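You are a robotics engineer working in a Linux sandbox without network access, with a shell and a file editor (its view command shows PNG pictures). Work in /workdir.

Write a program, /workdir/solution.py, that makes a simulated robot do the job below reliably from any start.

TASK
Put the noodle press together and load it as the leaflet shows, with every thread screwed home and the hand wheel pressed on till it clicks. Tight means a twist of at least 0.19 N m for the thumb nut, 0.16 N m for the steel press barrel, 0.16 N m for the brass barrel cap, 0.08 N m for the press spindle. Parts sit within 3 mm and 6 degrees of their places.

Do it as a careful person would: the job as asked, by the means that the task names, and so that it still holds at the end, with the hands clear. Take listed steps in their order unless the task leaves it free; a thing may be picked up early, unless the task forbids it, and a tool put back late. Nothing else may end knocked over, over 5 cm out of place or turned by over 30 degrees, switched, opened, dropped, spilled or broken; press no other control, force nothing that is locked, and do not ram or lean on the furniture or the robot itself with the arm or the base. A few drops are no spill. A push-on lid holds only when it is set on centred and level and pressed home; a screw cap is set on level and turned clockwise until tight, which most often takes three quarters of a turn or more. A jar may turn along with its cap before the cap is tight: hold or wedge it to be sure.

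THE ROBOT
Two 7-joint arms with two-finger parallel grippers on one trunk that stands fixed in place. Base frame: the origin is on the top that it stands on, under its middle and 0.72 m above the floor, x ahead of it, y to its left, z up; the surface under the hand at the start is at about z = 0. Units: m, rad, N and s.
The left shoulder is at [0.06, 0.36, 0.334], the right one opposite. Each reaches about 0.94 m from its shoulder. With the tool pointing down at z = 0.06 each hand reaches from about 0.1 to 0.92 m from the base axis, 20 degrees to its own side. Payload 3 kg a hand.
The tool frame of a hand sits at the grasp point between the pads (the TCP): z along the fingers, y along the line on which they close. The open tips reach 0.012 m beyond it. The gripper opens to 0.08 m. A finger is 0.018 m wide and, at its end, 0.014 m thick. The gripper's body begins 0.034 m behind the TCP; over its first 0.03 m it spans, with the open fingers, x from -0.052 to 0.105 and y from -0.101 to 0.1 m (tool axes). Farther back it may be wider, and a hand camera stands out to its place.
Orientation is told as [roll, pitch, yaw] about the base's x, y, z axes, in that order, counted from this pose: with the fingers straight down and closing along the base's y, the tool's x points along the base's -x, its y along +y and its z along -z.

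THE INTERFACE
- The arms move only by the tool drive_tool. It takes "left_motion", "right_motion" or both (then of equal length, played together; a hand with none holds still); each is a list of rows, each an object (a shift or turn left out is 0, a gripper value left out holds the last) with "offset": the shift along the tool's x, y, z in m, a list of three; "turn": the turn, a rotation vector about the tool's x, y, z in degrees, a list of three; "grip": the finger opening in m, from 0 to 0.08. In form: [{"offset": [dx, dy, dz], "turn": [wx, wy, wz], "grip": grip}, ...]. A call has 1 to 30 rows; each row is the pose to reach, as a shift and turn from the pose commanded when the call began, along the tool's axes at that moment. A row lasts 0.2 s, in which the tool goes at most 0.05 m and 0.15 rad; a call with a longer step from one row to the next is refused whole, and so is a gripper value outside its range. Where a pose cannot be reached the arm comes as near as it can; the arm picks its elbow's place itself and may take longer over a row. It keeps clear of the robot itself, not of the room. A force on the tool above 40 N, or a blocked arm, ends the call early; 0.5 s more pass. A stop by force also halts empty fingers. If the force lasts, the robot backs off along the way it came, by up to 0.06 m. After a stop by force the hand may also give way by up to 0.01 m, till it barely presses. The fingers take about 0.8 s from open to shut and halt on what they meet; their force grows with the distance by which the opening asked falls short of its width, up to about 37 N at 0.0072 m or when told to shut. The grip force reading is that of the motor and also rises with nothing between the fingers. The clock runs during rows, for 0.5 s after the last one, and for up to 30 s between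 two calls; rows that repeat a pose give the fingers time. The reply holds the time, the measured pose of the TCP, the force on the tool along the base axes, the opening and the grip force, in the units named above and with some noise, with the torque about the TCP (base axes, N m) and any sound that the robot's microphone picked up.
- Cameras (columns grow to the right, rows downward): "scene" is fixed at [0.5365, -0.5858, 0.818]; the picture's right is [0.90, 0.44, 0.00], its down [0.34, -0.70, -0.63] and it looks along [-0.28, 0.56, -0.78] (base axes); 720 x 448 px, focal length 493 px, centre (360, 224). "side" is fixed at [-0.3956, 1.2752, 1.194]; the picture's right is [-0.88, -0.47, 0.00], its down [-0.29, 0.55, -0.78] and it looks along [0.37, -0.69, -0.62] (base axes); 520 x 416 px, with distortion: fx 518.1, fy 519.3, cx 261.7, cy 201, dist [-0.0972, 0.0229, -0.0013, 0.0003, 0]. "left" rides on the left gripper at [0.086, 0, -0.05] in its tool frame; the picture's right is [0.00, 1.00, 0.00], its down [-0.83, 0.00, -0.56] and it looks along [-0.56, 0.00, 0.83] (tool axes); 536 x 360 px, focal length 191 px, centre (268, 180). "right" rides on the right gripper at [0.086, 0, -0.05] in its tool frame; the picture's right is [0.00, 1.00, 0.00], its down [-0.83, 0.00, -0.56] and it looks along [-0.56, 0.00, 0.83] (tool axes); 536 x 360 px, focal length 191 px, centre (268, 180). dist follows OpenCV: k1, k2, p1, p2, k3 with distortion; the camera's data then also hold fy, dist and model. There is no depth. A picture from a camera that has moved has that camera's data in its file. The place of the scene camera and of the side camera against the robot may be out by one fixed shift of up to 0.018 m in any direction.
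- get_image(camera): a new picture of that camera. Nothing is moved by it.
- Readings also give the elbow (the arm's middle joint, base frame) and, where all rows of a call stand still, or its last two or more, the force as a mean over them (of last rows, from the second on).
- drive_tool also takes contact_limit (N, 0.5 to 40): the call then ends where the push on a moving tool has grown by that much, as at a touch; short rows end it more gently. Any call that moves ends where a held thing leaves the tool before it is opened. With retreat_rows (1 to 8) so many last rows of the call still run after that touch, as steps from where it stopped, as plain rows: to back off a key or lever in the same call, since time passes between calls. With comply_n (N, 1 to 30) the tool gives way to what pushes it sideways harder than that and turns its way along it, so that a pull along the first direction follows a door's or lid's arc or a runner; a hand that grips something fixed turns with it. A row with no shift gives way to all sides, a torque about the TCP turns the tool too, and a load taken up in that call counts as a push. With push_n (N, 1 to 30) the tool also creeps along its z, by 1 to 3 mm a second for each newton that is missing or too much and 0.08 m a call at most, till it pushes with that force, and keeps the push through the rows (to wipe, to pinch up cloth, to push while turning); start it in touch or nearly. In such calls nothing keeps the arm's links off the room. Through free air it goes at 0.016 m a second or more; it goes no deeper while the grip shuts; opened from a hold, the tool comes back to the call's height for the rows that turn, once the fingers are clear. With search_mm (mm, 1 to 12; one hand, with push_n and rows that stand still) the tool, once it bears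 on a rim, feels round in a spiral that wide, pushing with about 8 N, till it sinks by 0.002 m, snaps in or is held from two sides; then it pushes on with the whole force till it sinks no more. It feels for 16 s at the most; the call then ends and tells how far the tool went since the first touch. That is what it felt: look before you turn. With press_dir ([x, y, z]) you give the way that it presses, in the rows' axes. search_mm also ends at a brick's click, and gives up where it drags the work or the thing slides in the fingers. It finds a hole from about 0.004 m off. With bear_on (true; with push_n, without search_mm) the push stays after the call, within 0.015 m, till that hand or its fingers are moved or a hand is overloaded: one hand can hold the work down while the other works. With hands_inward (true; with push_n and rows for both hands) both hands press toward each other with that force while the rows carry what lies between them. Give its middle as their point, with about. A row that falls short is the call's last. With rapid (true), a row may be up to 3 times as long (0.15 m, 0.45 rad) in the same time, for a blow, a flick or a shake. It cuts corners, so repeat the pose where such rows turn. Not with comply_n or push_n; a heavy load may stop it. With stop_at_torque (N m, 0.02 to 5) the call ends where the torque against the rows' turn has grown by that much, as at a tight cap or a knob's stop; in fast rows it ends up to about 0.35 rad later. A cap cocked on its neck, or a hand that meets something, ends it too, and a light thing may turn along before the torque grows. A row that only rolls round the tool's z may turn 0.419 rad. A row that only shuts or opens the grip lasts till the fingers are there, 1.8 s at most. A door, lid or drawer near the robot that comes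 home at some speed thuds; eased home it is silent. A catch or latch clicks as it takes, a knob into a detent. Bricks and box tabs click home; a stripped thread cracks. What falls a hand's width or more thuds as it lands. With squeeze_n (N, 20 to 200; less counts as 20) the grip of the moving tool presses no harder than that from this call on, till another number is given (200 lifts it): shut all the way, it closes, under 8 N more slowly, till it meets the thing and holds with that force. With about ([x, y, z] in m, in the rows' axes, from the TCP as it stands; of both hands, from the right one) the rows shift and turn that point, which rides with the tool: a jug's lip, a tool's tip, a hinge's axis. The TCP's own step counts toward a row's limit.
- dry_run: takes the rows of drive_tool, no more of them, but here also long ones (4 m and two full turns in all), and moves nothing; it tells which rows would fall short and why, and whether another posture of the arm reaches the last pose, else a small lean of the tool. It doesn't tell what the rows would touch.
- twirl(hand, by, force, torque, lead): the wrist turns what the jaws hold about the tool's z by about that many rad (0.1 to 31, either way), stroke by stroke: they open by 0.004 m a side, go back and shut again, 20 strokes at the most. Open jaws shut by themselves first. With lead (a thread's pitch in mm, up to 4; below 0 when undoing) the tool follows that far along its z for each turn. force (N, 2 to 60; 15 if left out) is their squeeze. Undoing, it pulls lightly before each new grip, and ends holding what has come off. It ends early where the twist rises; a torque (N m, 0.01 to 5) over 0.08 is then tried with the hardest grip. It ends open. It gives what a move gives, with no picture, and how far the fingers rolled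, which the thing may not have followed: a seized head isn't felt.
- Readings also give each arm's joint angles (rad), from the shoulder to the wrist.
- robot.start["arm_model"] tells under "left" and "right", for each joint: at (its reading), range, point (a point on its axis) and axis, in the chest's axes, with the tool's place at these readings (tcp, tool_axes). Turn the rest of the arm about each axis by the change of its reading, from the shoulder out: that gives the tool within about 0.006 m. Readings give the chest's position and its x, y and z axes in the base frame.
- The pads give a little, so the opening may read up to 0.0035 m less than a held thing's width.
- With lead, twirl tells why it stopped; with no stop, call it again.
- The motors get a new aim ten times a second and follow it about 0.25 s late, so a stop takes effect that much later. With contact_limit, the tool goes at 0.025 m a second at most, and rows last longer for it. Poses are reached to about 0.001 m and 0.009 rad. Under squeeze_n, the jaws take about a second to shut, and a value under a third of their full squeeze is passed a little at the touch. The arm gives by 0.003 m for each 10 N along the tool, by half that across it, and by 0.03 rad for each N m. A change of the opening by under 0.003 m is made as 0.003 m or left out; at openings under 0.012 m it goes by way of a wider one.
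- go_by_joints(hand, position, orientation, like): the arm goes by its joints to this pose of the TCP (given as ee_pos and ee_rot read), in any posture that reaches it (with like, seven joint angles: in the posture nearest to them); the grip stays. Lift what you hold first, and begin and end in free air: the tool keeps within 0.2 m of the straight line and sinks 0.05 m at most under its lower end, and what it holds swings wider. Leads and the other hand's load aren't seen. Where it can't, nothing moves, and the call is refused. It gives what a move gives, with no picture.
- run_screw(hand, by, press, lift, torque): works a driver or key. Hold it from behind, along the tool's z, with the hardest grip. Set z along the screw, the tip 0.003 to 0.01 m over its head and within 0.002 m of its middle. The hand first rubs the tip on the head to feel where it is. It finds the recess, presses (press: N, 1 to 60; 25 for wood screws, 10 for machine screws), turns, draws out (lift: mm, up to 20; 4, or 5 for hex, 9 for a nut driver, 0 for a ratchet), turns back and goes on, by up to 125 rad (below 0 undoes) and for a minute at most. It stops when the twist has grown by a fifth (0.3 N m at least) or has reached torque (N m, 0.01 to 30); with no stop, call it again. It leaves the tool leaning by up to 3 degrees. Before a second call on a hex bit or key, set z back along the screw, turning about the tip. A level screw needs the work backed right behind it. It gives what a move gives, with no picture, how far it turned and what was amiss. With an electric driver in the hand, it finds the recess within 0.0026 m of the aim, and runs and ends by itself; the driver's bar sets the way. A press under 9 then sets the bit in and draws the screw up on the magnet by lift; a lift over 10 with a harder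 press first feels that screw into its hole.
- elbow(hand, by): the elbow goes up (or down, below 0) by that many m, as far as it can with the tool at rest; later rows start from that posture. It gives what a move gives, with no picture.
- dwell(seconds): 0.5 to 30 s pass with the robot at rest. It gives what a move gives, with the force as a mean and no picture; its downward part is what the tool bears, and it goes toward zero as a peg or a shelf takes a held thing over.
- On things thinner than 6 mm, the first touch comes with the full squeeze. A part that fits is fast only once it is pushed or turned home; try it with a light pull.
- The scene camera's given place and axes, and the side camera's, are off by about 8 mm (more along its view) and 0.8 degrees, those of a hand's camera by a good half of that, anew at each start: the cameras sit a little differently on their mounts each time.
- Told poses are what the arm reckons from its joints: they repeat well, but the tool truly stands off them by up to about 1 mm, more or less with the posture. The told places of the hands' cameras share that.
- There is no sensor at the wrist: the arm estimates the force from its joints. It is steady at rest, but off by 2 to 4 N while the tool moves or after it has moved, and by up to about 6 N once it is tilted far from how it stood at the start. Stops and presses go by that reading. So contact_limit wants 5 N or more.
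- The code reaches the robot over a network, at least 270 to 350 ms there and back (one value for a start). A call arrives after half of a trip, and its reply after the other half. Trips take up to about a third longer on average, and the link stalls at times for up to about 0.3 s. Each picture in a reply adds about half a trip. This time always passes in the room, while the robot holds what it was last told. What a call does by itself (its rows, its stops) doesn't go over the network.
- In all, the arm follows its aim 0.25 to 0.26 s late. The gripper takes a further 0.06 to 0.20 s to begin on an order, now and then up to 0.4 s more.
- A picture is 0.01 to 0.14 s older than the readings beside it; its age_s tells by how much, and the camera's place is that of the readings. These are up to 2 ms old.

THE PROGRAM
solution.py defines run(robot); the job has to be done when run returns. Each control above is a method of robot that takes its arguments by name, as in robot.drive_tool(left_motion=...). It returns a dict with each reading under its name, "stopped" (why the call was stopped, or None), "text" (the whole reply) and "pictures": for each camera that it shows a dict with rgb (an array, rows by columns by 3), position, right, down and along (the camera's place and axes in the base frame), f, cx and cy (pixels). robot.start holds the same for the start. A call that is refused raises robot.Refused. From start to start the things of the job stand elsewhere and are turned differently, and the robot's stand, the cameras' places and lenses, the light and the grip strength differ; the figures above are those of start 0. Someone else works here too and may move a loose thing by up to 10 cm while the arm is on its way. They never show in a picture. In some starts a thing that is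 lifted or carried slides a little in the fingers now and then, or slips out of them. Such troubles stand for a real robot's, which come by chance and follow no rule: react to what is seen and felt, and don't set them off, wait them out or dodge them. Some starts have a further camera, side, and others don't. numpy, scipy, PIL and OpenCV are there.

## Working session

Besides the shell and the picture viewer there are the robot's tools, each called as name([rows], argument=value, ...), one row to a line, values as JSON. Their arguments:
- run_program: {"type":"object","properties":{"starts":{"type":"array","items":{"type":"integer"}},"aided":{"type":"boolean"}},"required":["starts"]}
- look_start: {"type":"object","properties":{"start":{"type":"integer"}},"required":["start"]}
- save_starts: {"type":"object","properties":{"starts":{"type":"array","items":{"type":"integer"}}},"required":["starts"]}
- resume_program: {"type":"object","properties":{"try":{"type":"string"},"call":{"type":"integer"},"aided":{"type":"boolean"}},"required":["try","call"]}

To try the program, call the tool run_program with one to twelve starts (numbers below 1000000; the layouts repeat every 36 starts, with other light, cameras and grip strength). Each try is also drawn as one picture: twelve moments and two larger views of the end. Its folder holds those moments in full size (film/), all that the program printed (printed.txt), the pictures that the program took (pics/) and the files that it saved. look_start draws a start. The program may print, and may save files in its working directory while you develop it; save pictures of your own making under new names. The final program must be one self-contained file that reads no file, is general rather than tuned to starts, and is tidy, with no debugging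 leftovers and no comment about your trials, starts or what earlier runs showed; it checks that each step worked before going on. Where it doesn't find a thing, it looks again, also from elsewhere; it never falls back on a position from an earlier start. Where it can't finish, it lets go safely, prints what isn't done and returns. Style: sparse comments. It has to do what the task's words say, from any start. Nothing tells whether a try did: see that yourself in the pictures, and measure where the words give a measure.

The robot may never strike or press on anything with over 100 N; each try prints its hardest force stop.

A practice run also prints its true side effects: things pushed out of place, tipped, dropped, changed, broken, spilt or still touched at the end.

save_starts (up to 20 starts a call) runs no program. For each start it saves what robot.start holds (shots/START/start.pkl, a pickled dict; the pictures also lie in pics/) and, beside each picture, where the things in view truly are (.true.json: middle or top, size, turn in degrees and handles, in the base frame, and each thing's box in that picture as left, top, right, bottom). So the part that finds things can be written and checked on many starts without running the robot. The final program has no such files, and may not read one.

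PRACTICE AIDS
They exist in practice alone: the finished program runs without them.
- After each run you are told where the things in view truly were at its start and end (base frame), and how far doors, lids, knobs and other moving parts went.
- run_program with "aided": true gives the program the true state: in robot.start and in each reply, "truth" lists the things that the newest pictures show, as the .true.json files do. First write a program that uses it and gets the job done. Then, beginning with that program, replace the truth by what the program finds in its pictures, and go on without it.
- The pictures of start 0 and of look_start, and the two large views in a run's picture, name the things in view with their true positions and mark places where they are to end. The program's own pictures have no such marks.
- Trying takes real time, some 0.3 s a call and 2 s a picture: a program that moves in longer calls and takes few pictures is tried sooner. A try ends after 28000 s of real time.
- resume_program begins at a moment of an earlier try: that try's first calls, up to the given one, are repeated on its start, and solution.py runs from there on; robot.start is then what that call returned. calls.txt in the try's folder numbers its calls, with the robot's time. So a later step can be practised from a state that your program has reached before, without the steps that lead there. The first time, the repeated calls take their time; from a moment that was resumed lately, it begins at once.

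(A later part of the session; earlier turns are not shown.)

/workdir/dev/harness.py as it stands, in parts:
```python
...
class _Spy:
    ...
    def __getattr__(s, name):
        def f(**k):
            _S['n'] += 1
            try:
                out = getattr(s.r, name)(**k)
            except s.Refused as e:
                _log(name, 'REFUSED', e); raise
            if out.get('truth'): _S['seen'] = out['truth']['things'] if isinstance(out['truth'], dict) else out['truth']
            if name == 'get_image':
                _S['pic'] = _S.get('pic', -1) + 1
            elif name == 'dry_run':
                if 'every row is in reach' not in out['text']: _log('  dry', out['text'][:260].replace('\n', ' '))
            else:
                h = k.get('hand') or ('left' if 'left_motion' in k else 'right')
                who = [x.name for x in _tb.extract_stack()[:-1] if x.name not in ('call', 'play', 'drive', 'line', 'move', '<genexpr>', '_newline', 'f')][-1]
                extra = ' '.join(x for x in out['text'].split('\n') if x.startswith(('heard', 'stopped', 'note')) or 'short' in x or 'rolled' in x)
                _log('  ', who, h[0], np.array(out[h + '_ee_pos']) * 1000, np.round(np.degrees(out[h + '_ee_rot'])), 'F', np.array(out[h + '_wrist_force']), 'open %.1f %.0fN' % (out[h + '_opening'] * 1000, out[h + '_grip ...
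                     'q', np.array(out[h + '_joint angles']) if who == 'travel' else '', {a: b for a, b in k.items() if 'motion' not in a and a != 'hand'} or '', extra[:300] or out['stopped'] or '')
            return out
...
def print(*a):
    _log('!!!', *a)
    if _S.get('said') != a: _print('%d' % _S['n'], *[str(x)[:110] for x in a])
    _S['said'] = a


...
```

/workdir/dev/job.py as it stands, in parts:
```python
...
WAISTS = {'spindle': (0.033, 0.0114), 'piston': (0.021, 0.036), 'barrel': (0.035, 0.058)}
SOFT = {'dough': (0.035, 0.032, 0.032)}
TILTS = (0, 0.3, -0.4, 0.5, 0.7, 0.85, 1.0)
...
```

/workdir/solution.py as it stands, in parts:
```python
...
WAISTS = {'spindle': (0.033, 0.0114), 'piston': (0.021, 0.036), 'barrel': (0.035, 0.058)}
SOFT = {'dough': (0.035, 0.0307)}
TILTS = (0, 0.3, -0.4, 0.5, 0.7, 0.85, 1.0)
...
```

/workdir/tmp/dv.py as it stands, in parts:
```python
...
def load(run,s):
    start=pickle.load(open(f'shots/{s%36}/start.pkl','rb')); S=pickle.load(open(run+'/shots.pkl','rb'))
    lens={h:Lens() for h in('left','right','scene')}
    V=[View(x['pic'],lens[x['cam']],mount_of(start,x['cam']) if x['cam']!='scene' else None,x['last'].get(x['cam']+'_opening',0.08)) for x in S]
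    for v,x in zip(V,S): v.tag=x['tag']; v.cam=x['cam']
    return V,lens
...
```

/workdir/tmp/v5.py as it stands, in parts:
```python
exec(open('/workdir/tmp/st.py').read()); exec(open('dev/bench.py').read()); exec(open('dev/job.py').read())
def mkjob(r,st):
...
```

run_program(starts=[26,2,13], aided=true)

```text
start 26: the program ran to its end; ended at 458 s after 313 calls; force stops 0; side effects: none; picture: runs/026_start26/film.png
truly, at the start (base frame, m): press leg middle [0.416, 0.283, 0.048], turned -67.0 degrees; press leg middle [0.435, 0.237, 0.048], turned -67.0 degrees; green catch dish middle [0.309, 0.22, 0.011], turned -79.0 degrees; blue press bridge middle [0.423, -0.006, 0.01], turned -88.0 degrees; pierced brass die middle [0.384, -0.158, 0.004], turned 15.0 degrees; red seal ring middle [0.19, 0.081, 0.004], turned 164.0 degrees; rice dough plug middle [0.451, -0.197, 0.017], turned -82.0 degrees; wooden piston middle [0.458, -0.264, 0.011], turned -178.0 degrees; thumb nut middle [0.077, 0.132, 0.008], turned -19.0 degrees; thumb nut middle [0.206, -0.047, 0.008], turned -78.0 degrees; steel press barrel middle [0.372, -0.34, 0.032], turned 89.0 degrees; brass barrel cap middle [0.297, -0.211, 0.013], turned 159.0 degrees; press spindle middle [0.243, -0.131, 0.011], turned -25.0 degrees; black hand wheel middle [0.257, -0.367, 0.009], turned -166.0 degrees; leaflet middle [0.626, -0.142, 0.121], turned -91.0 degrees; leg rack middle [0.435, 0.237, 0.011], turned -67.0 degrees
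truly, at the end (base frame, m): press leg middle [0.416, 0.283, 0.048], turned -67.0 degrees; press leg middle [0.435, 0.237, 0.048], turned -67.0 degrees; green catch dish middle [0.309, 0.22, 0.011], turned -79.0 degrees; blue press bridge middle [0.423, -0.006, 0.01], turned -88.0 degrees; pierced brass die middle [0.384, -0.158, 0.004], turned 15.0 degrees; red seal ring middle [0.19, 0.081, 0.004], turned 164.0 degrees; rice dough plug middle [0.449, -0.195, 0.017], turned -80.0 degrees; wooden piston middle [0.458, -0.264, 0.011], turned -178.0 degrees; thumb nut middle [0.077, 0.132, 0.008], turned -19.0 degrees; thumb nut middle [0.206, -0.047, 0.008], turned -78.0 degrees; steel press barrel middle [0.372, -0.34, 0.032], turned 89.0 degrees; brass barrel cap middle [0.297, -0.211, 0.013], turned 159.0 degrees; press spindle middle [0.243, -0.131, 0.011], turned -25.0 degrees; black hand wheel middle [0.257, -0.367, 0.009], turned -166.0 degrees; leaflet middle [0.626, -0.142, 0.121], turned -91.0 degrees; burner frame middle [0.326, 0.67, 0.023], turned -90.0 degrees
ask 32.6 pre 3.0 36.0/0.1 > 31.2/1.9 31.2/2.0 | 36.0/0.1 > 32.4/1.0 32.4/0.1
ask 32.6 pre 3.1 35.4/0.1 > 32.7/0.6 32.7/0.9 | 35.7/0.1 > 30.9/1.5 30.9/1.4
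ask 32.6 pre 6.0 39.0/0.0 > 31.5/3.0 31.2/2.0 | 38.1/0.0 > 32.4/1.2 32.4/1.3
ask 32.6 pre 12.0 44.4/0.0 > 32.7/1.3 32.7/1.0 | 44.7/0.1 > 31.2/2.4 30.9/1.9
ask 32.3 pre 3.0 35.1/0.0 > 32.4/0.7 32.4/1.1 | 35.4/0.0 > 30.9/1.7 30.9/1.6
ask 32.3 pre 3.1 35.7/0.1 > 32.1/0.6 32.1/0.8 | 35.1/0.0 > 32.4/0.6 32.4/0.2
ask 32.3 pre 6.0 38.4/0.1 > 30.9/2.5 30.9/2.2 | 37.8/0.0 > 32.4/0.6 32.4/1.1
ask 32.3 pre 12.0 44.1/0.0 > 32.7/0.3 32.4/1.0 | 44.4/0.0 > 30.9/2.1 30.9/1.9
ask 32.0 pre 3.0 34.8/0.1 > 30.9/1.9 30.9/2.2 | 34.8/0.0 > 26.7/11.8! 32.4/0.0
ask 32.0 pre 3.1 34.5/0.0 > 31.8/0.0 31.8/0.7 | 34.8/0.1 > 32.1/0.5 32.1/0.6
ask 32.0 pre 6.0 38.1/0.1 > 30.6/1.9 30.6/1.5 | 37.5/0.0 > 32.1/0.8 31.8/1.6
ask 32.0 pre 12.0 43.8/0.1 > 32.1/1.0 32.1/0.5 | 44.1/0.1 > 30.9/3.2 30.6/1.6
ask 31.7 pre 3.0 34.5/0.1 > 31.8/1.3 31.8/0.7 | 34.8/0.0 > 32.1/0.0 31.5/0.2
ask 31.7 pre 3.1 34.8/0.1 > 30.6/2.9 30.3/2.0 | 35.1/0.0 > 31.5/1.0 31.5/1.0
ask 31.7 pre 6.0 37.5/0.0 > 31.8/0.5 31.8/0.5 | 37.8/0.0 > 30.3/2.1 30.3/1.9
ask 31.7 pre 12.0 43.2/0.0 > 31.8/0.5 31.5/0.6 | 43.5/0.0 > 31.8/0.8 31.8/0.8
ask 31.4 pre 3.0 34.8/0.1 > 31.2/0.0 31.5/0.6 | 34.5/0.2 > 30.0/1.6 30.0/2.3
ask 31.4 pre 3.1 33.9/0.0 > 31.2/1.4 31.2/1.0 | 34.2/0.1 > 30.0/1.3 30.0/1.4
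ask 31.4 pre 6.0 36.9/0.1 > 31.5/0.6 31.2/1.1 | 37.2/0.0 > 30.3/3.5 30.0/2.2
ask 31.4 pre 12.0 42.9/0.1 > 31.5/0.7 31.2/0.8 | 43.2/0.0 > 31.8/0.3 31.8/0.5
ask 31.1 pre 3.0 33.9/0.0 > 31.2/0.5 31.2/0.9 | 34.2/0.0 > 29.7/2.4 29.7/1.7
ask 31.1 pre 3.1 33.9/0.0 > 31.2/0.6 31.2/1.2 | 34.2/0.1 > 30.3/2.6 30.0/2.0
ask 31.1 pre 6.0 36.9/0.0 > 31.2/1.0 31.2/0.8 | 37.2/0.1 > 30.9/0.4 31.2/0.8
ask 31.1 pre 12.0 43.2/0.0 > 30.3/3.1 29.7/1.2 | 42.9/0.0 > 31.2/1.1 31.2/1.3
ask 30.8 pre 3.0 34.2/0.0 > 30.6/0.0 30.9/1.0 | 33.9/0.0 > 30.6/0.0 30.9/1.0
ask 30.8 pre 3.1 33.9/0.2 > 31.2/0.0 30.6/1.2 | 33.6/0.1 > 30.9/0.7 30.9/0.7
ask 30.8 pre 6.0 36.9/0.1 > 29.4/2.1 29.4/2.0 | 36.3/0.1 > 30.9/1.5 30.9/0.6
ask 30.8 pre 12.0 42.9/0.0 > 29.7/2.1 29.4/2.4 | 42.3/0.0 > 30.9/0.9 30.6/0.9
t 458 cpu 40 rss 290

start 2: the program ran to its end; ended at 484 s after 312 calls; force stops 0; side effects: none; picture: runs/026_start2/film.png
truly, at the start (base frame, m): press leg middle [0.335, 0.101, 0.048], turned -92.0 degrees; press leg middle [0.333, 0.051, 0.048], turned -92.0 degrees; green catch dish middle [0.158, -0.228, 0.011], turned 89.0 degrees; blue press bridge middle [0.436, -0.194, 0.01], turned -82.0 degrees; pierced brass die middle [0.41, -0.583, 0.004], turned -10.0 degrees; red seal ring middle [0.312, -0.484, 0.004], turned -20.0 degrees; rice dough plug middle [0.465, -0.346, 0.017], turned -123.0 degrees; wooden piston middle [0.407, -0.406, 0.011], turned 4.0 degrees; thumb nut middle [0.259, -0.318, 0.008], turned 88.0 degrees; thumb nut middle [0.219, -0.054, 0.008], turned -172.0 degrees; steel press barrel middle [0.165, -0.443, 0.032], turned 19.0 degrees; brass barrel cap middle [0.168, -0.559, 0.013], turned 110.0 degrees; press spindle middle [0.288,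 -0.071, 0.011], turned 75.0 degrees; black hand wheel middle [0.491, -0.462, 0.009], turned 43.0 degrees; leaflet middle [0.622, -0.177, 0.121], turned -89.0 degrees; pan support middle [0.357, 0.169, 0.048], turned 0.0 degrees
truly, at the end (base frame, m): press leg middle [0.335, 0.101, 0.048], turned -92.0 degrees; press leg middle [0.333, 0.051, 0.048], turned -92.0 degrees; green catch dish middle [0.158, -0.228, 0.011], turned 89.0 degrees; blue press bridge middle [0.436, -0.194, 0.01], turned -82.0 degrees; pierced brass die middle [0.41, -0.583, 0.004], turned -10.0 degrees; red seal ring middle [0.312, -0.484, 0.004], turned -20.0 degrees; rice dough plug middle [0.466, -0.344, 0.017], turned -125.0 degrees; wooden piston middle [0.407, -0.406, 0.011], turned 4.0 degrees; thumb nut middle [0.259, -0.318, 0.008], turned 88.0 degrees; thumb nut middle [0.219, -0.054, 0.008], turned -172.0 degrees; steel press barrel middle [0.165, -0.443, 0.032], turned 19.0 degrees; brass barrel cap middle [0.168, -0.559, 0.013], turned 110.0 degrees; press spindle middle [0.288, -0.071, 0.011], turned 75.0 degrees; black hand wheel middle [0.491, -0.462, 0.009], turned 43.0 degrees; leaflet middle [0.622, -0.177, 0.121], turned -89.0 degrees; burner frame middle [0.326, 0.47, 0.023], turned -90.0 degrees
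ask 32.6 pre 3.0 35.9/0.1 > 31.1/1.8 31.1/2.3 | 36.1/0.0 > 32.3/1.6! 32.3/1.5
ask 32.6 pre 3.1 35.3/0.1 > 32.5/0.6 32.5/0.7 | 35.7/0.0 > 32.8/1.1 32.8/1.0
ask 32.6 pre 6.0 38.9/0.1 > 31.1/1.9 31.1/2.4 | 38.0/0.1 > 32.3/1.5 32.3/0.8
ask 32.6 pre 12.0 44.3/0.1 > 32.5/0.0 32.5/0.6 | 44.5/0.0 > 32.8/0.9 32.8/1.1
ask 32.3 pre 3.0 34.9/0.1 > 32.1/0.6! 32.1/1.1 | 35.1/0.0 > 32.3/1.2! 32.3/1.1
ask 32.3 pre 3.1 35.5/0.1 > 28.3/20.6 32.3/0.2 | 35.3/0.1 > 32.3/0.5 32.3/0.7
ask 32.3 pre 6.0 38.4/0.1 > 32.5/0.1 32.5/0.4 | 38.4/0.0 > 32.5/0.5 32.5/0.2
ask 32.3 pre 12.0 44.5/0.0 > 32.5/0.2 32.5/0.1 | 44.5/0.2 > 32.5/0.4 32.5/0.0
ask 32.0 pre 3.0 34.7/0.1 > 31.7/0.8 31.7/0.5 | 34.7/0.0 > 31.9/0.3 31.9/0.2
ask 32.0 pre 3.1 34.9/0.1 > 31.9/0.7 31.9/0.6 | 35.1/0.0 > 31.9/0.3 31.9/0.1
ask 32.0 pre 6.0 38.0/0.0 > 32.1/0.5 32.1/0.7 | 38.2/0.0 > 32.1/0.6 32.1/0.2
ask 32.0 pre 12.0 44.1/0.1 > 32.3/0.0 32.3/0.1 | 44.3/0.1 > 32.3/0.4 32.3/0.4
ask 31.7 pre 3.0 34.4/0.1 > 31.5/0.6 31.5/0.3 | 34.7/0.1 > 31.7/0.8 31.7/0.5
ask 31.7 pre 3.1 34.7/0.1 > 31.7/0.3 31.7/0.6 | 34.9/0.0 > 31.5/0.1 31.7/0.8
ask 31.7 pre 6.0 37.8/0.0 > 31.7/0.6 31.7/0.4 | 37.8/0.1 > 31.9/0.0 31.9/0.4
ask 31.7 pre 12.0 43.9/0.0 > 31.9/0.5 31.9/0.5 | 44.1/0.0 > 31.5/0.0 31.7/0.4
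ask 31.4 pre 3.0 34.7/0.2 > 29.4/2.0 32.5/0.1 | 34.4/0.1 > 31.5/0.4 31.5/0.7
ask 31.4 pre 3.1 34.7/0.1 > 29.4/2.0 32.5/0.3 | 34.4/0.0 > 31.5/0.1 31.5/0.3
ask 31.4 pre 6.0 37.6/0.1 > 31.7/0.2 31.7/0.1 | 37.8/0.1 > 31.3/0.0 31.5/0.9
ask 31.4 pre 12.0 43.5/0.0 > 31.5/0.1 31.5/0.3 | 43.5/0.1 > 31.5/0.6 31.5/0.2
ask 31.1 pre 3.0 33.6/0.0 > 30.9/0.3 30.9/0.5 | 33.8/0.0 > 30.9/0.1 31.1/1.0
ask 31.1 pre 3.1 34.0/0.0 > 31.1/1.1 31.1/0.3 | 34.0/0.1 > 31.3/0.8 31.3/0.4
ask 31.1 pre 6.0 37.2/0.0 > 31.1/0.0 31.3/0.5 | 37.2/0.0 > 31.3/0.6 31.3/1.0
ask 31.1 pre 12.0 43.3/0.1 > 31.5/0.4 31.5/0.0 | 43.5/0.1 > 31.5/0.2 31.5/0.0
ask 30.8 pre 3.0 33.6/0.0 > 30.7/0.7 30.7/0.3 | 33.6/0.0 > 30.9/0.5 30.9/0.3
ask 30.8 pre 3.1 33.8/0.1 > 31.1/0.5 31.1/0.5 | 34.0/0.1 > 31.1/0.0 31.3/0.8
ask 30.8 pre 6.0 37.2/0.1 > 31.9/0.1 31.9/0.1 | 37.0/0.1 > 31.1/0.0 31.1/0.5
ask 30.8 pre 12.0 43.0/0.1 > 31.1/0.1 31.1/0.2 | 43.0/0.1 > 31.1/0.4 31.1/0.5
t 484 cpu 39 rss 272

start 13: the program ran to its end; ended at 461 s after 313 calls; force stops 0; side effects: none; picture: runs/026_start13/film.png
truly, at the start (base frame, m): press leg middle [0.39, 0.267, 0.048], turned -90.0 degrees; press leg middle [0.39, 0.217, 0.048], turned -90.0 degrees; green catch dish middle [0.153, -0.06, 0.011], turned 68.0 degrees; blue press bridge middle [0.421, -0.039, 0.01], turned -98.0 degrees; pierced brass die middle [0.191, 0.053, 0.004], turned -165.0 degrees; red seal ring middle [0.411, -0.188, 0.004], turned 142.0 degrees; rice dough plug middle [0.307, -0.165, 0.017], turned 78.0 degrees; wooden piston middle [0.297, 0.162, 0.011], turned 146.0 degrees; thumb nut middle [0.219, 0.138, 0.008], turned 173.0 degrees; thumb nut middle [0.142, 0.245, 0.008], turned 127.0 degrees; steel press barrel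 middle [0.279, -0.398, 0.032], turned -109.0 degrees; brass barrel cap middle [0.457, -0.389, 0.013], turned -26.0 degrees; press spindle middle [0.498, 0.226, 0.011], turned -68.0 degrees; black hand wheel middle [0.122, -0.234, 0.009], turned -58.0 degrees; leaflet middle [0.599, -0.053, 0.121], turned -89.0 degrees; pan support middle [0.357, 0.369, 0.048], turned 0.0 degrees
truly, at the end (base frame, m): press leg middle [0.39, 0.267, 0.048], turned -90.0 degrees; press leg middle [0.39, 0.217, 0.048], turned -90.0 degrees; green catch dish middle [0.153, -0.06, 0.011], turned 68.0 degrees; blue press bridge middle [0.421, -0.039, 0.01], turned -98.0 degrees; pierced brass die middle [0.191, 0.053, 0.004], turned -165.0 degrees; red seal ring middle [0.411, -0.188, 0.004], turned 142.0 degrees; rice dough plug middle [0.308, -0.166, 0.017], turned 74.0 degrees; wooden piston middle [0.297, 0.162, 0.011], turned 146.0 degrees; thumb nut middle [0.219, 0.138, 0.008], turned 173.0 degrees; thumb nut middle [0.142, 0.245, 0.008], turned 127.0 degrees; steel press barrel middle [0.279, -0.398, 0.032], turned -109.0 degrees; brass barrel cap middle [0.457, -0.389, 0.013], turned -26.0 degrees; press spindle middle [0.498, 0.226, 0.011], turned -68.0 degrees; black hand wheel middle [0.122, -0.234, 0.009], turned -58.0 degrees; burner frame middle [0.326, 0.67, 0.023], turned -90.0 degrees; leaflet middle [0.599, -0.053, 0.121], turned -89.0 degrees
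ask 32.6 pre 3.0 36.0/0.0 > 31.3/2.3 31.1/1.8 | 35.0/0.1 > 32.5/1.4! 32.5/0.7
ask 32.6 pre 3.1 35.4/0.0 > 32.6/1.4 32.6/0.3 | 35.5/0.0 > 33.0/1.1 32.8/0.3
ask 32.6 pre 6.0 38.8/0.0 > 31.1/2.4 31.1/2.0 | 38.1/0.0 > 32.5/1.2! 32.5/1.2
ask 32.6 pre 12.0 44.4/0.1 > 32.6/0.7 32.6/0.1 | 44.5/0.0 > 33.0/0.6 32.8/0.8
ask 32.3 pre 3.0 34.8/0.0 > 32.1/1.0! 32.1/1.0 | 35.0/0.0 > 32.5/1.3! 32.5/0.5
ask 32.3 pre 3.1 35.4/0.1 > 32.6/0.4 32.6/1.0 | 35.5/0.1 > 32.3/0.1 32.5/0.4
ask 32.3 pre 6.0 38.6/0.1 > 30.9/2.1 30.9/1.9 | 37.9/0.0 > 32.1/0.8! 32.1/0.5
ask 32.3 pre 12.0 44.2/0.1 > 32.5/0.9 32.5/0.9 | 44.4/0.0 > 32.6/0.6 32.6/0.7
ask 32.0 pre 3.0 34.7/0.0 > 32.0/1.2! 32.0/1.5 | 34.8/0.1 > 32.1/0.4 32.1/0.8
ask 32.0 pre 3.1 35.2/0.0 > 30.6/2.3 30.6/1.9 | 34.7/0.1 > 32.0/1.0! 32.0/1.2
ask 32.0 pre 6.0 38.1/0.0 > 32.3/0.9 32.1/0.6 | 38.2/0.1 > 32.1/0.5 32.3/1.0
ask 32.0 pre 12.0 44.4/0.1 > 30.3/2.2 30.3/2.1 | 44.4/0.1 > 30.6/2.9 30.3/1.4
ask 31.7 pre 3.0 34.3/0.1 > 31.6/0.9! 31.6/1.1 | 34.7/0.1 > 32.0/0.3 32.0/1.0
ask 31.7 pre 3.1 34.8/0.0 > 30.1/2.5 30.1/2.3 | 35.0/0.1 > 30.3/2.3 30.3/2.3
ask 31.7 pre 6.0 37.2/0.0 > 31.6/0.7! 31.6/1.1 | 37.6/0.1 > 31.8/0.9 31.8/0.7
ask 31.7 pre 12.0 43.9/0.0 > 30.4/3.5 30.1/2.5 | 44.2/0.1 > 31.6/0.4 32.0/0.4
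ask 31.4 pre 3.0 34.8/0.0 > 31.6/0.1 31.6/0.1 | 34.8/0.1 > 31.1/1.1! 31.1/1.1
ask 31.4 pre 3.1 34.2/0.0 > 31.5/0.8 31.5/0.8 | 34.3/0.1 > 31.5/0.6 31.6/0.9
ask 31.4 pre 6.0 37.6/0.0 > 29.8/2.0 29.8/2.0 | 37.7/0.0 > 29.9/2.0 29.9/2.1
ask 31.4 pre 12.0 42.8/0.1 > 31.3/0.7! 31.3/1.3 | 43.2/0.1 > 31.5/0.6 31.5/0.9
ask 31.1 pre 3.0 34.5/0.0 > 31.5/0.0 31.5/1.3 | 34.3/0.0 > 30.9/0.1 31.3/0.9
ask 31.1 pre 3.1 34.2/0.1 > 31.5/1.0 31.5/0.5 | 34.3/0.0 > 29.8/2.6 29.6/2.1
ask 31.1 pre 6.0 36.6/0.0 > 30.9/0.6! 30.9/1.0 | 36.9/0.1 > 31.3/0.7 31.3/0.7
ask 31.1 pre 12.0 43.2/0.0 > 31.5/0.9 31.5/0.5 | 43.3/0.0 > 29.6/2.2 29.6/2.5
ask 30.8 pre 3.0 33.7/0.0 > 30.8/0.4! 30.9/0.5 | 33.8/0.0 > 31.1/0.9 31.1/0.1
ask 30.8 pre 3.1 34.2/0.1 > 31.1/0.0 30.4/0.0 | 33.7/0.0 > 30.9/1.0! 30.9/0.8
ask 30.8 pre 6.0 36.9/0.1 > 31.3/0.4 31.1/1.0 | 37.1/0.0 > 30.9/0.9 30.9/0.8
ask 30.8 pre 12.0 43.0/0.0 > 29.6/3.3 29.4/1.6 | 42.3/0.1 > 30.8/0.8! 30.8/1.3
t 461 cpu 40 rss 280
```

```bash
cd /workdir && python3 - <<'EOF'
def sub(f,a,b):
    s=open(f).read(); assert s.count(a)==1,(f,a,s.count(a)); open(f,'w').write(s.replace(a,b))
sub('dev/job.py',"SOFT = {'dough': (0.035, 0.0307)}","SOFT = {'dough': (0.035, 0.032, 0.032)}")
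EOF
sed -n 825,890p runs/025_start6/log.txt | grep -v "^ *miss" | cut -c1-260
```

```text
 683 1416.1    grip l [ 404.7 -351.1   52.3] [   0.   -0. -120.] F [ 0.1 -1.4  0.8] open 44.8 33N q   
 684 1417.9    _newdrive l [ 404.5 -351.2   97.8] [   0.   -0. -120.] F [ 1.4 -1.7 -2.2] open 44.8 34N q   
 685 1419.6 feel 1.22 moved [-0.  0.  0.] [-0.  0.  0.] barrel p[ 404.2 -352.2   45.6] yaw -0.1 tilt 0.0 TRUE c[ 404. -351.   77.] foot 45 yaw 6.0 tilt 0 view 135
 685 1419.6 took with left goal barrel p[264.9  -1.5  91.1] yaw 90.4 tilt 0.0 TRUE c[ 404. -351.   77. hold [-0.1 -0.  52.1]
 685 1419.6 DELIVER left
 687 1419.6    _newdrive l [ 384.2 -270.2  155.6] [  0.  -0. -99.] F [-0.3 -1.2  0.7] open 3.6 0N q   stopped in row 4 (left hand): the held thing left the tool; the commanded pose is now the measured one
 687 1422.2 !!! barrel: it is not in the fingers
 687 1422.2 HUNT barrel p[ 383.9 -271.6    0. ] yaw -0.1 tilt 0.0 TRUE c[ 460. -351.   43.] foot -9 yaw 31.0 tilt 49
 689 1422.2    _newdrive l [ 357.9 -256.4  270.5] [  0.   0. -28.] F [-0.3 -1.  -0.7] open 80.0 0N q   
 690 1426.0    _newdrive l [ 358.  -256.1  270.3] [  0.   0. -29.] F [-0.1 -1.4 -0.6] open 80.0 0N q   
 693 1427.2    _newdrive l [ 381.9 -282.1  270.5] [  -0.   -0. -155.] F [ 0.3 -2.3 -1.3] open 80.0 0N q   
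 694 1433.1    _newdrive l [ 399.1 -296.3  270.6] [ -0.   0. 119.] F [ 0.3 -0.3 -0.7] open 80.0 0N q   
 695 1436.8    _newdrive l [ 399.2 -296.4  270.9] [ -0.   0. 119.] F [ 0.2 -0.4 -0.6] open 80.0 0N q   
 698 1438.1    _newdrive l [ 411.4 -284.9  269.9] [  0.   0. 151.] F [ 0.2 -1.2 -0.3] open 80.0 0N q   
 699 1441.2    _newdrive l [ 411.3 -284.9  269.8] [  0.   0. 151.] F [ 0.3 -1.3 -0.1] open 80.0 0N q   
 702 1442.5    _newdrive l [ 431.4 -182.4  269.4] [   0.   -0. -118.] F [-0.1 -0.7 -1.4] open 80.0 0N q   
 703 1447.3    _newdrive l [ 431.6 -182.6  269.7] [   0.   -0. -119.] F [ 0.1 -0.4 -0.6] open 80.0 0N q   
 704 1448.6 seek [('barrel p[ 471.1 -359.3   31.3] yaw 155.7 tilt 98.0 TRUE c[ 4', '0.80'), ('barrel p[326.1 -63.   31.3] yaw 2.5 tilt 98.0 TRUE c[ 499. -', '0.43')]
 706 1448.6    _newdrive l [321.5 -20.6 328.1] [   0.   -0. -119.] F [ 1.5 -0.9 -0.5] open 80.0 0N q   
 707 1455.9    _newdrive l [417.7 653.  330.3] [ 0.  0. -8.] F [ 1.6 -1.  -1.4] open 80.0 0N q   
 708 1461.6    _newdrive l [364.8 708.5 327.1] [ 0. -0.  3.] F [ 0.8 -1.2 -0.6] open 80.0 0N q   
 709 1462.8    _newdrive l [356.7 698.5 294.7] [ 0. -0.  3.] F [ 0.5 -1.6 -0.6] open 80.0 0N q   
 711 1464.6    _newdrive r [ 499.7 -373.3  106.1] [ 0.  0. 60.] F [-0.5 -0.8  0.7] open 80.0 0N q   
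 712 1468.2    _newdrive r [ 499.8 -373.5  106.2] [ 0.  0. 60.] F [-0.6 -0.1  0.1] open 80.0 0N q   
 714 1469.5    roll r [ 499.9 -374.1  106.5] [  0.  -0. -32.] F [-1.   0.5 -0.1] open 80.0 0N q   
 716 1472.1    roll r [ 499.9 -374.   106.2] [ 0.  0. 60.] F [-1.   1.3  0.7] open 80.0 0N q   
 717 1474.8    roll r [ 500.  -374.   105.8] [  0.   0. 152.] F [-1.6  0.6 -0.2] open 80.0 0N q   
 719 1476.8    roll r [ 500.  -373.8  105.7] [ 0.  0. 60.] F [-1.7  0.5 -0.1] open 80.0 0N q   
 720 1479.5    _newdrive r [ 499.2 -372.8  106.7] [ 0.  0. 60.] F [-1.7  0.  -0.6] open 80.0 0N q   
 720 1480.6 seek [('barrel p[ 470.6 -357.8   31.3] yaw 155.7 tilt 98.0 TRUE c[ 4', '1.23')]
 720 1480.6 hunted barrel p[ 470.6 -357.8   31.3] yaw 155.7 tilt 98.0 TRUE c[ 499. -372.   27.] foot -18 yaw 73.0 tilt 98
 720 1480.6 TAKE barrel p[ 470.6 -357.8   31.3] yaw 155.7 tilt 98.0 TRUE c[ 499. -372.   27.] foot -18 yaw 73.0 tilt 98 {}
 722 1480.6    _newdrive r [ 499.4 -372.8  131.6] [ 0.  0. 60.] F [-0.1  0.1 -1.3] open 80.0 0N q   
 723 1486.2    _newdrive r [ 504.2 -379.   108.1] [  4.  36. -15.] F [ 1.3 -1.2 -1. ] open 80.0 0N q   stopped in row 15 (right hand): the arm was blocked (hand on something outside); the commanded pose is now the measured one
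 723 1490.8 !!! barrel: the right arm was held up on its way
 723 1490.8 TAKE barrel p[ 470.6 -357.8   31.3] yaw 155.7 tilt 98.0 TRUE c[ 499. -372.   27.] foot -18 yaw 73.0 tilt 98 {}
 725 1490.8    _newdrive r [ 510.  -380.3  105.1] [  2.  38. -20.] F [-0.3 -0.2 -0.9] open 80.0 0N q   stopped in row 2 (right hand): the force on the tool passed its limit at 40 N (the readings are from after the stop); the commanded pose is now the measured 
 725 1494.3 !!! barrel: the right arm was held up on its way
 725 1494.3 TAKE barrel p[ 470.6 -357.8   31.3] yaw 155.7 tilt 98.0 TRUE c[ 499. -372.   27.] foot -18 yaw 73.0 tilt 98 {}
 727 1494.3    _newdrive r [ 509.8 -380.3  105.4] [  2.  39. -20.] F [-0.3 -0.1 -1.2] open 80.0 0N q   stopped in row 1 (right hand): the arm was blocked (hand on something outside); the commanded pose is now the measured one
 727 1497.5 !!! barrel: the right arm was held up on its way
 727 1497.5 TAKE barrel p[ 470.6 -357.8   31.3] yaw 155.7 tilt 98.0 TRUE c[ 499. -372.   27.] foot -18 yaw 73.0 tilt 98 {}
 729 1497.5    _newdrive r [ 509.2 -380.2  106.1] [  2.  39. -20.] F [-0.2 -0.1 -1.3] open 80.0 0N q   stopped in row 1 (right hand): the arm was blocked (hand on something outside); the commanded pose is now the measured one
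 729 1500.6 !!! barrel: the right arm was held up on its way
 729 1500.6 TAKE barrel p[ 470.6 -357.8   31.3] yaw 155.7 tilt 98.0 TRUE c[ 499. -372.   27.] foot -18 yaw 73.0 tilt 98 {}
 731 1500.6    _newdrive r [ 509.  -379.9  106.5] [  1.  39. -21.] F [ 0.  -0.7 -1.4] open 80.0 0N q   stopped in row 1 (right hand): the arm was blocked (hand on something outside); the commanded pose is now the measured one
 731 1503.6 !!! barrel: the right arm was held up on its way
 731 1503.6 TAKE barrel p[ 470.6 -357.8   31.3] yaw 155.7 tilt 98.0 TRUE c[ 499. -372.   27.] foot -18 yaw 73.0 tilt 98 {}
 733 1503.6    _newdrive r [ 508.7 -379.6  106.8] [  1.  39. -21.] F [ 0.1 -0.3 -1.3] open 80.0 0N q   stopped in row 1 (right hand): the arm was blocked (hand on something outside); the commanded pose is now the measured one
 733 1506.6 !!! barrel: the right arm was held up on its way
 733 1506.6 TAKE barrel p[ 470.6 -357.8   31.3] yaw 155.7 tilt 98.0 TRUE c[ 499. -372.   27.] foot -18 yaw 73.0 tilt 98 {}
 735 1506.6    _newdrive r [ 498.2 -379.5  114.3] [  1.  39. -21.] F [0.9 0.5 0. ] open 80.0 0N q   stopped in row 1 (right hand): the arm was blocked (hand on something outside); the commanded pose is now the measured one
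 735 1510.6 !!! barrel: the right arm was held up on its way
 735 1510.6 TAKE barrel p[ 470.6 -357.8   31.3] yaw 155.7 tilt 98.0 TRUE c[ 499. -372.   27.] foot -18 yaw 73.0 tilt 98 {}
 737 1510.6    _newdrive r [ 507.7 -379.4  108.2] [  1.  40. -23.] F [-0.9  0.2  1.9] open 80.0 0N q   stopped in row 1 (right hand): the force on the tool passed its limit at 40 N (the readings are from after the stop); the commanded pose is now the measured 
 737 1513.8 !!! barrel: the right arm was held up on its way
 739 1513.8    _newdrive r [ 356.3 -697.7  294.6] [-0. -0. -3.] F [ 0.   1.6 -0.4] open 80.0 0N q   
 739 1517.5 !!! not done: barrel, dough, piston, barrel cap, spindle, hand wheel
```

View /workdir/runs/025_start6/film.png

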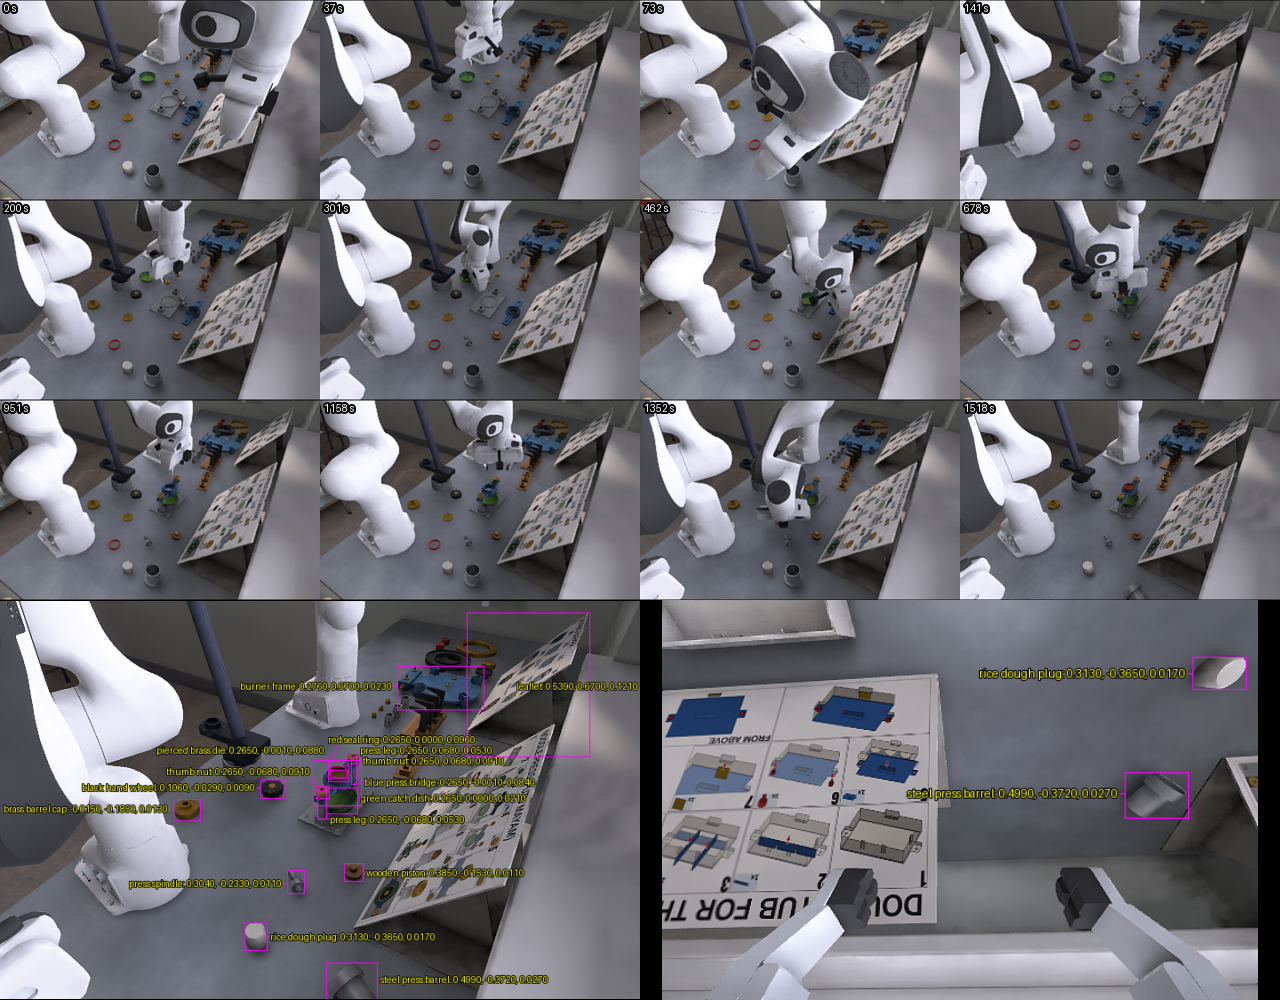

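```bash
cd /workdir && for r in runs/025_start*/; do echo $r; grep "found leaflet" $r/log.txt | cut -c1-120; done; ls tmp/*.py | tr '\n' ' '; cat tmp/st.py; python3 - <<'EOF'
import pickle
T=pickle.load(open('/workdir/tmp/T.pkl','rb'))
print(type(T), list(T.keys())[:5] if isinstance(T,dict) else len(T))
t=T[6]
print(t.keys())
print(t['leaflet'])
EOF
```

```text
runs/025_start13/
  76  111.6 found leaflet p[ 348.1 -951.6    0. ] yaw 0.1 tilt 0.0 1.01
  76  111.6 found leaflet p[478.9 678.7   0. ] yaw 0.0 tilt 0.0 0.98
  76  111.6 found leaflet p[487.2 -50.4   0. ] yaw 2.1 tilt 0.0 0.81
runs/025_start18/
  76  109.7 found leaflet p[478.7 672.9   0. ] yaw 0.0 tilt 0.0 1.05
  76  109.7 found leaflet p[ 346.2 -951.5    0. ] yaw -0.0 tilt 0.0 0.97
  76  109.7 found leaflet p[513.3 -13.    0. ] yaw 1.7 tilt 0.0 0.83
runs/025_start2/
  76  105.1 found leaflet p[ 508.4 -175.6    0. ] yaw 1.0 tilt 0.0 1.00
  76  105.1 found leaflet p[474.9 473.5   0. ] yaw 0.1 tilt 0.0 0.96
runs/025_start27/
  77  103.0 found leaflet p[ 296.4 -896.5    0. ] yaw 0.2 tilt 0.0 1.06
  77  103.0 found leaflet p[425.7 724.6   0. ] yaw -0.1 tilt 0.0 1.04
  77  103.0 found leaflet p[447.3  36.2   0. ] yaw -2.1 tilt 0.0 0.93
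  77  103.0 found leaflet p[ 697.4 -393.9    0. ] yaw 0.5 tilt 0.0 0.81
runs/025_start3/
  76  107.6 found leaflet p[478.4 723.3   0. ] yaw -0.0 tilt 0.0 1.10
  76  107.6 found leaflet p[503.3   3.5   0. ] yaw 1.7 tilt 0.0 0.91
  76  107.6 found leaflet p[ 345.6 -895.6    0. ] yaw -0.1 tilt 0.0 0.90
runs/025_start34/
  76  106.7 found leaflet p[ 342.9 -992.6    0. ] yaw 0.2 tilt 0.0 0.94
  76  106.7 found leaflet p[479.2 623.    0. ] yaw 0.1 tilt 0.0 0.92
  76  106.7 found leaflet p[ 498.9 -104.5    0. ] yaw 0.0 tilt 0.0 0.83
runs/025_start6/
  76  109.9 found leaflet p[ 295.  -938.5    0. ] yaw 0.1 tilt 0.0 1.19
  76  109.9 found leaflet p[438.8 -47.1   0. ] yaw 0.8 tilt 0.0 0.95
  76  109.9 found leaflet p[425.4 676.5   0. ] yaw -0.0 tilt 0.0 0.90
  76  109.9 found leaflet p[ 696.7 -439.2    0. ] yaw 0.5 tilt 0.0 0.88
runs/025_start8/
  76  104.9 found leaflet p[476.7 670.7   0. ] yaw -0.2 tilt 0.0 1.09
  76  104.9 found leaflet p[ 344.5 -950.1    0. ] yaw -0.1 tilt 0.0 0.99
  76  104.9 found leaflet p[508.2 -48.8   0. ] yaw 1.5 tilt 0.0 0.95
tmp/dv.py tmp/f1.py tmp/f2.py tmp/f3.py tmp/lay.py tmp/m1.py tmp/m2.py tmp/m3.py tmp/m4.py tmp/mock.py tmp/mont.py tmp/plan_map.py tmp/plot.py tmp/q1.py tmp/q10.py tmp/q2.py tmp/q3.py tmp/q4.py tmp/q5.py tmp/q6.py tmp/q7.py tmp/q8.py tmp/q9.py tmp/r1.py tmp/r2.py tmp/r3.py tmp/r4.py tmp/r5.py tmp/s1.py tmp/s2.py tmp/s3.py tmp/s4.py tmp/st.py tmp/t1.py tmp/t2.py tmp/t3.py tmp/t5.py tmp/u1.py tmp/u10.py tmp/u11.py tmp/u12.py tmp/u13.py tmp/u2.py tmp/u3.py tmp/u4.py tmp/u5.py tmp/u6.py tmp/u7.py tmp/u8.py tmp/u9.py tmp/v.py tmp/v1.py tmp/v2.py tmp/v3.py tmp/v4.py tmp/v5.py exec(open('/workdir/tmp/dv.py').read())
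TN={v:k for k,v in NAMES.items()}
class Run:
    def __init__(s,name):
        s.dir='runs/'+name; s.S=pickle.load(open(s.dir+'/states.pkl','rb'))
        s.pics=sorted([f[:-4] for f in os.listdir(s.dir+'/pics') if f.endswith('.png') and not f.startswith('000')],key=lambda f:int(f.split('_')[0]))
    def pic(s,n):
        f=s.dir+'/pics/'+s.pics[n]; d=json.load(open(f+'.json')); d={k:np.array(v) if isinstance(v,list) else v for k,v in d.items()}
        d['rgb']=np.array(Image.open(f+'.png').convert('RGB')); return d
    def views(s,st):
        out=[]; lenses={}
        for n,side,op in st['views']:
            a=st['arms'][side]; l=lenses.setdefault(side,Lens()); l.error=a['error'].copy(); l.grey=a['grey']
            v=View(s.pic(n),l,a['mount'],op); v.n=n; v.side=side; v.open=op; out.append(v)
        return out
    def things(s,st): return [Thing(*t) for t in st['things']]
    def true(s,st,name,near):
        c=[x for x in st['seen'] if x['name']==TN[name]]
        return min(c,key=lambda x:np.linalg.norm(np.array(x['centre'])-near)) if c else None
<class 'dict'> ['press leg', 'green catch dish', 'blue press bridge', 'pierced brass die', 'red seal ring']Traceback (most recent call last):
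  File "<stdin>", line 4, in <module>
KeyError: 6
```

```bash
cd /workdir && sed -i "s/'_newline', 'f')/'_newline', '_newdrive', 'f')/" dev/harness.py && awk '($1+0>=95 && $1+0<=108) || ($1+0>=812)' runs/025_start27/log.txt | grep -v "^ *miss\|  roll" | sed 's/; the commanded pose.*//; s/(the readings are from after the stop)//' | cut -c1-230 | head -90
```

```text
 100  165.8    _newdrive r [264.5  49.1  75. ] [  0.   0. 105.] F [-1.9  0.3 -0.6] open 80.2 0N q   
 100  166.9 tuned right [ 2.  -1.9 -7.3 -8.4 -0.9 -6.9] base p[265.8  50.5   0. ] yaw 90.3 tilt 0.0
 102  166.9    _newdrive r [ 464.1 -590.3  280.6] [-0.  1. 15.] F [-1.1  1.8  0.1] open 80.2 0N q   
 102  173.9 drive fell short: nearest row 19 of 24 [5.  1.9 1.8] 11 mrad t: 173.9 left_ee_pos: [0.3569, 0.6979, 0.2948] left_ee_rot: [0.002, 0.001, 0.047] left_wrist_force: [-1.9, 2.1, -0.2] left_torque: [-0.2, -0.17, 0.03] left_o
 102  173.9 !!! the right arm was held up on its way
 102  173.9 tuned right [ 2.  -1.9 -7.3 -8.4 -0.9 -6.9] base p[265.8  50.5   0. ] yaw 90.3 tilt 0.0
 104  173.9    _newdrive r [ 355.4 -698.1  294.7] [ 0.  0. -3.] F [-0.6  0.4 -0.6] open 80.2 0N q   
 106  176.2    _newdrive l [268.4  51.1 150.9] [   0.    0. -105.] F [ 0.4  0.5 -0.8] open 80.2 0N q   
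 107  181.6    _newdrive l [267.3  50.4 150. ] [   0.   -0. -105.] F [ 1.7  0.3 -0.2] open 80.2 0N q   
 108  182.6    _newdrive l [267.4  50.4 150.1] [   0.   -0. -105.] F [ 1.7  0.3 -0.2] open 80.2 0N q   
 815 1819.4    _newdrive r [ 359.  -171.8   71. ] [  -0.  -21. -135.] F [-0.7  1.3  0.3] open 79.4 0N q   
 815 1820.5 refit 1.47 spindle p[ 384.5 -151.5    5.6] yaw -125.9 tilt 79.9 TRUE c[ 367. -175.   11.] foot -12 yaw -26.0 tilt 80 views [156, 157]
 815 1820.5 TAKE spindle p[ 384.5 -151.5    5.6] yaw -125.9 tilt 79.9 TRUE c[ 367. -175.   11.] foot -12 yaw -26.0 tilt 80 {}
 817 1820.5    _newdrive r [ 358.6 -172.    96. ] [  -0.  -21. -135.] F [-0.4  0.5  0.3] open 79.4 0N q   
 818 1823.4    _newdrive r [ 469.4 -445.5  196. ] [ 10.  -2. 101.] F [-2.3  2.3  0.2] open 79.4 0N q   
 819 1829.1    _newdrive r [ 355.3 -696.7  295. ] [-0. -0. -3.] F [-1.2  0.4  0.6] open 79.4 0N q   
 821 1833.3    _newdrive l [359.7 697.2 343.9] [0. 0. 2.] F [-0.7  1.6 -2.3] open 79.8 0N q   
 822 1835.3    _newdrive l [537.2  11.3 228.9] [  1.  20. -97.] F [ 1.1  1.9 -2.4] open 79.8 0N q   
 823 1840.1    _newdrive l [ 406.1 -163.   214.5] [   6.   21. -118.] F [-3.7  1.1 -0.9] open 79.8 0N q   stopped in row 7 (left hand): the force on the tool passed its limit at 52 N 
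 823 1842.3 !!! spindle: the left arm was held up on its way
 823 1842.3 TAKE spindle p[ 384.5 -151.5    5.6] yaw -125.9 tilt 79.9 TRUE c[277. -47.  11.] foot -10 yaw 91.0 tilt 80 {}
 825 1842.3    _newdrive l [ 408.1 -169.2  212.3] [   6.   21. -118.] F [1.  3.5 3.1] open 79.8 0N q   stopped in row 2 (left hand): the force on the tool passed its limit at 49 N 
 825 1844.8 !!! spindle: the left arm was held up on its way
 825 1844.8 TAKE spindle p[ 384.5 -151.5    5.6] yaw -125.9 tilt 79.9 TRUE c[277. -47.  11.] foot -10 yaw 91.0 tilt 80 {}
 827 1844.8    _newdrive l [ 407.9 -175.5  211.4] [   8.   21. -117.] F [-0.8  1.8  1.1] open 79.8 0N q   stopped in row 2 (left hand): the force on the tool passed its limit at 48 N 
 827 1847.2 !!! spindle: the left arm was held up on its way
 827 1847.2 TAKE spindle p[ 384.5 -151.5    5.6] yaw -125.9 tilt 79.9 TRUE c[277. -47.  11.] foot -10 yaw 91.0 tilt 80 {}
 829 1847.2    _newdrive l [ 406.9 -183.9  210.5] [   9.   20. -117.] F [-1.3  3.4  1. ] open 79.8 0N q   stopped in row 2 (left hand): the force on the tool passed its limit at 55 N 
 829 1849.6 !!! spindle: the left arm was held up on its way
 829 1849.6 TAKE spindle p[ 384.5 -151.5    5.6] yaw -125.9 tilt 79.9 TRUE c[277. -47.  11.] foot -10 yaw 91.0 tilt 80 {}
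 831 1849.6    _newdrive l [ 405.6 -188.4  209.9] [  10.   19. -117.] F [2.6 0.6 1.8] open 79.8 0N q   stopped in row 2 (left hand): the force on the tool passed its limit at 49 N 
 831 1852.1 !!! spindle: the left arm was held up on its way
 831 1852.1 TAKE spindle p[ 384.5 -151.5    5.6] yaw -125.9 tilt 79.9 TRUE c[277. -47.  11.] foot -10 yaw 91.0 tilt 80 {}
 833 1852.1    _newdrive l [ 405.1 -193.6  210.1] [  11.   19. -117.] F [-0.2 -0.5  0.5] open 79.8 0N q   stopped in row 2 (left hand): the force on the tool passed its limit at 50 N 
 833 1854.6 !!! spindle: the left arm was held up on its way
 833 1854.6 TAKE spindle p[ 384.5 -151.5    5.6] yaw -125.9 tilt 79.9 TRUE c[277. -47.  11.] foot -10 yaw 91.0 tilt 80 {}
 835 1854.6    _newdrive l [ 404.8 -197.5  209.5] [  11.   18. -117.] F [-0.8  2.4 -0.7] open 79.8 0N q   stopped in row 2 (left hand): the force on the tool passed its limit at 49 N 
 835 1857.1 !!! spindle: the left arm was held up on its way
 835 1857.1 TAKE spindle p[ 384.5 -151.5    5.6] yaw -125.9 tilt 79.9 TRUE c[277. -47.  11.] foot -10 yaw 91.0 tilt 80 {}
 837 1857.1    _newdrive l [ 404.3 -199.8  209.5] [  12.   18. -117.] F [-1.5  3.9  2.4] open 79.8 0N q   stopped in row 2 (left hand): the force on the tool passed its limit at 54 N 
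 837 1859.5 !!! spindle: the left arm was held up on its way
 837 1859.5 TAKE spindle p[ 384.5 -151.5    5.6] yaw -125.9 tilt 79.9 TRUE c[277. -47.  11.] foot -10 yaw 91.0 tilt 80 {}
 839 1859.5    _newdrive l [ 403.  -203.5  209.2] [  13.   17. -117.] F [-0.7  2.6  2.6] open 79.8 0N q   stopped in row 2 (left hand): the force on the tool passed its limit at 63 N 
 839 1862.0 !!! spindle: the left arm was held up on its way
 841 1862.0    _newdrive l [ 403.4 -203.7  232.8] [  12.   18. -117.] F [ 1.2  2.2 -0.2] open 79.8 0N q   
 842 1863.5    _newdrive l [553.8 511.2 287.5] [  4.   5. -33.] F [ 1.6 -0.2 -1.2] open 79.8 0N q   
 843 1869.1    _newdrive l [357.6 697.5 295.3] [-0.  0.  3.] F [ 0.3 -0.3  0.1] open 79.8 0N q   
 843 1871.5 !!! not done: spindle, hand wheel
```

```bash
cd /workdir && ls shots/6/pics shots/27/pics; cat tmp/mont.py; python3 tmp/mont.py tmp/a.png 2 1.2 - shots/6/pics/*scene.png shots/27/pics/*scene.png shots/0/pics/*side.png shots/0/pics/*scene.png
```

```text
shots/27/pics:
000_left.json
000_left.png
000_left.true.json
000_right.json
000_right.png
000_right.true.json
000_scene.json
000_scene.png
000_scene.true.json
000_side.json
000_side.png
000_side.true.json

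shots/6/pics:
000_left.json
000_left.png
000_left.true.json
000_right.json
000_right.png
000_right.true.json
000_scene.json
000_scene.png
000_scene.true.json
000_side.json
000_side.png
000_side.true.json
import sys
from PIL import Image, ImageDraw
def mont(files,out,cols=2,scale=1.0,crop=None):
    ims=[Image.open(f).convert('RGB') for f in files]
    if crop: ims=[im.crop(crop) for im in ims]
    w,h=[int(v*scale) for v in ims[0].size]
    W=Image.new('RGB',(w*cols,h*((len(ims)+cols-1)//cols)))
    for k,im in enumerate(ims):
        t=im.resize((w,h),Image.LANCZOS); ImageDraw.Draw(t).text((3,3),files[k].split('/')[-1],fill=(255,255,0))
        W.paste(t,((k%cols)*w,(k//cols)*h))
    W.save(out)
if __name__=='__main__':
    a=sys.argv
    crop=None if a[4]=='-' else tuple(map(int,a[4].split(',')))
    mont(a[5:],a[1],int(a[2]),float(a[3]),crop)
```

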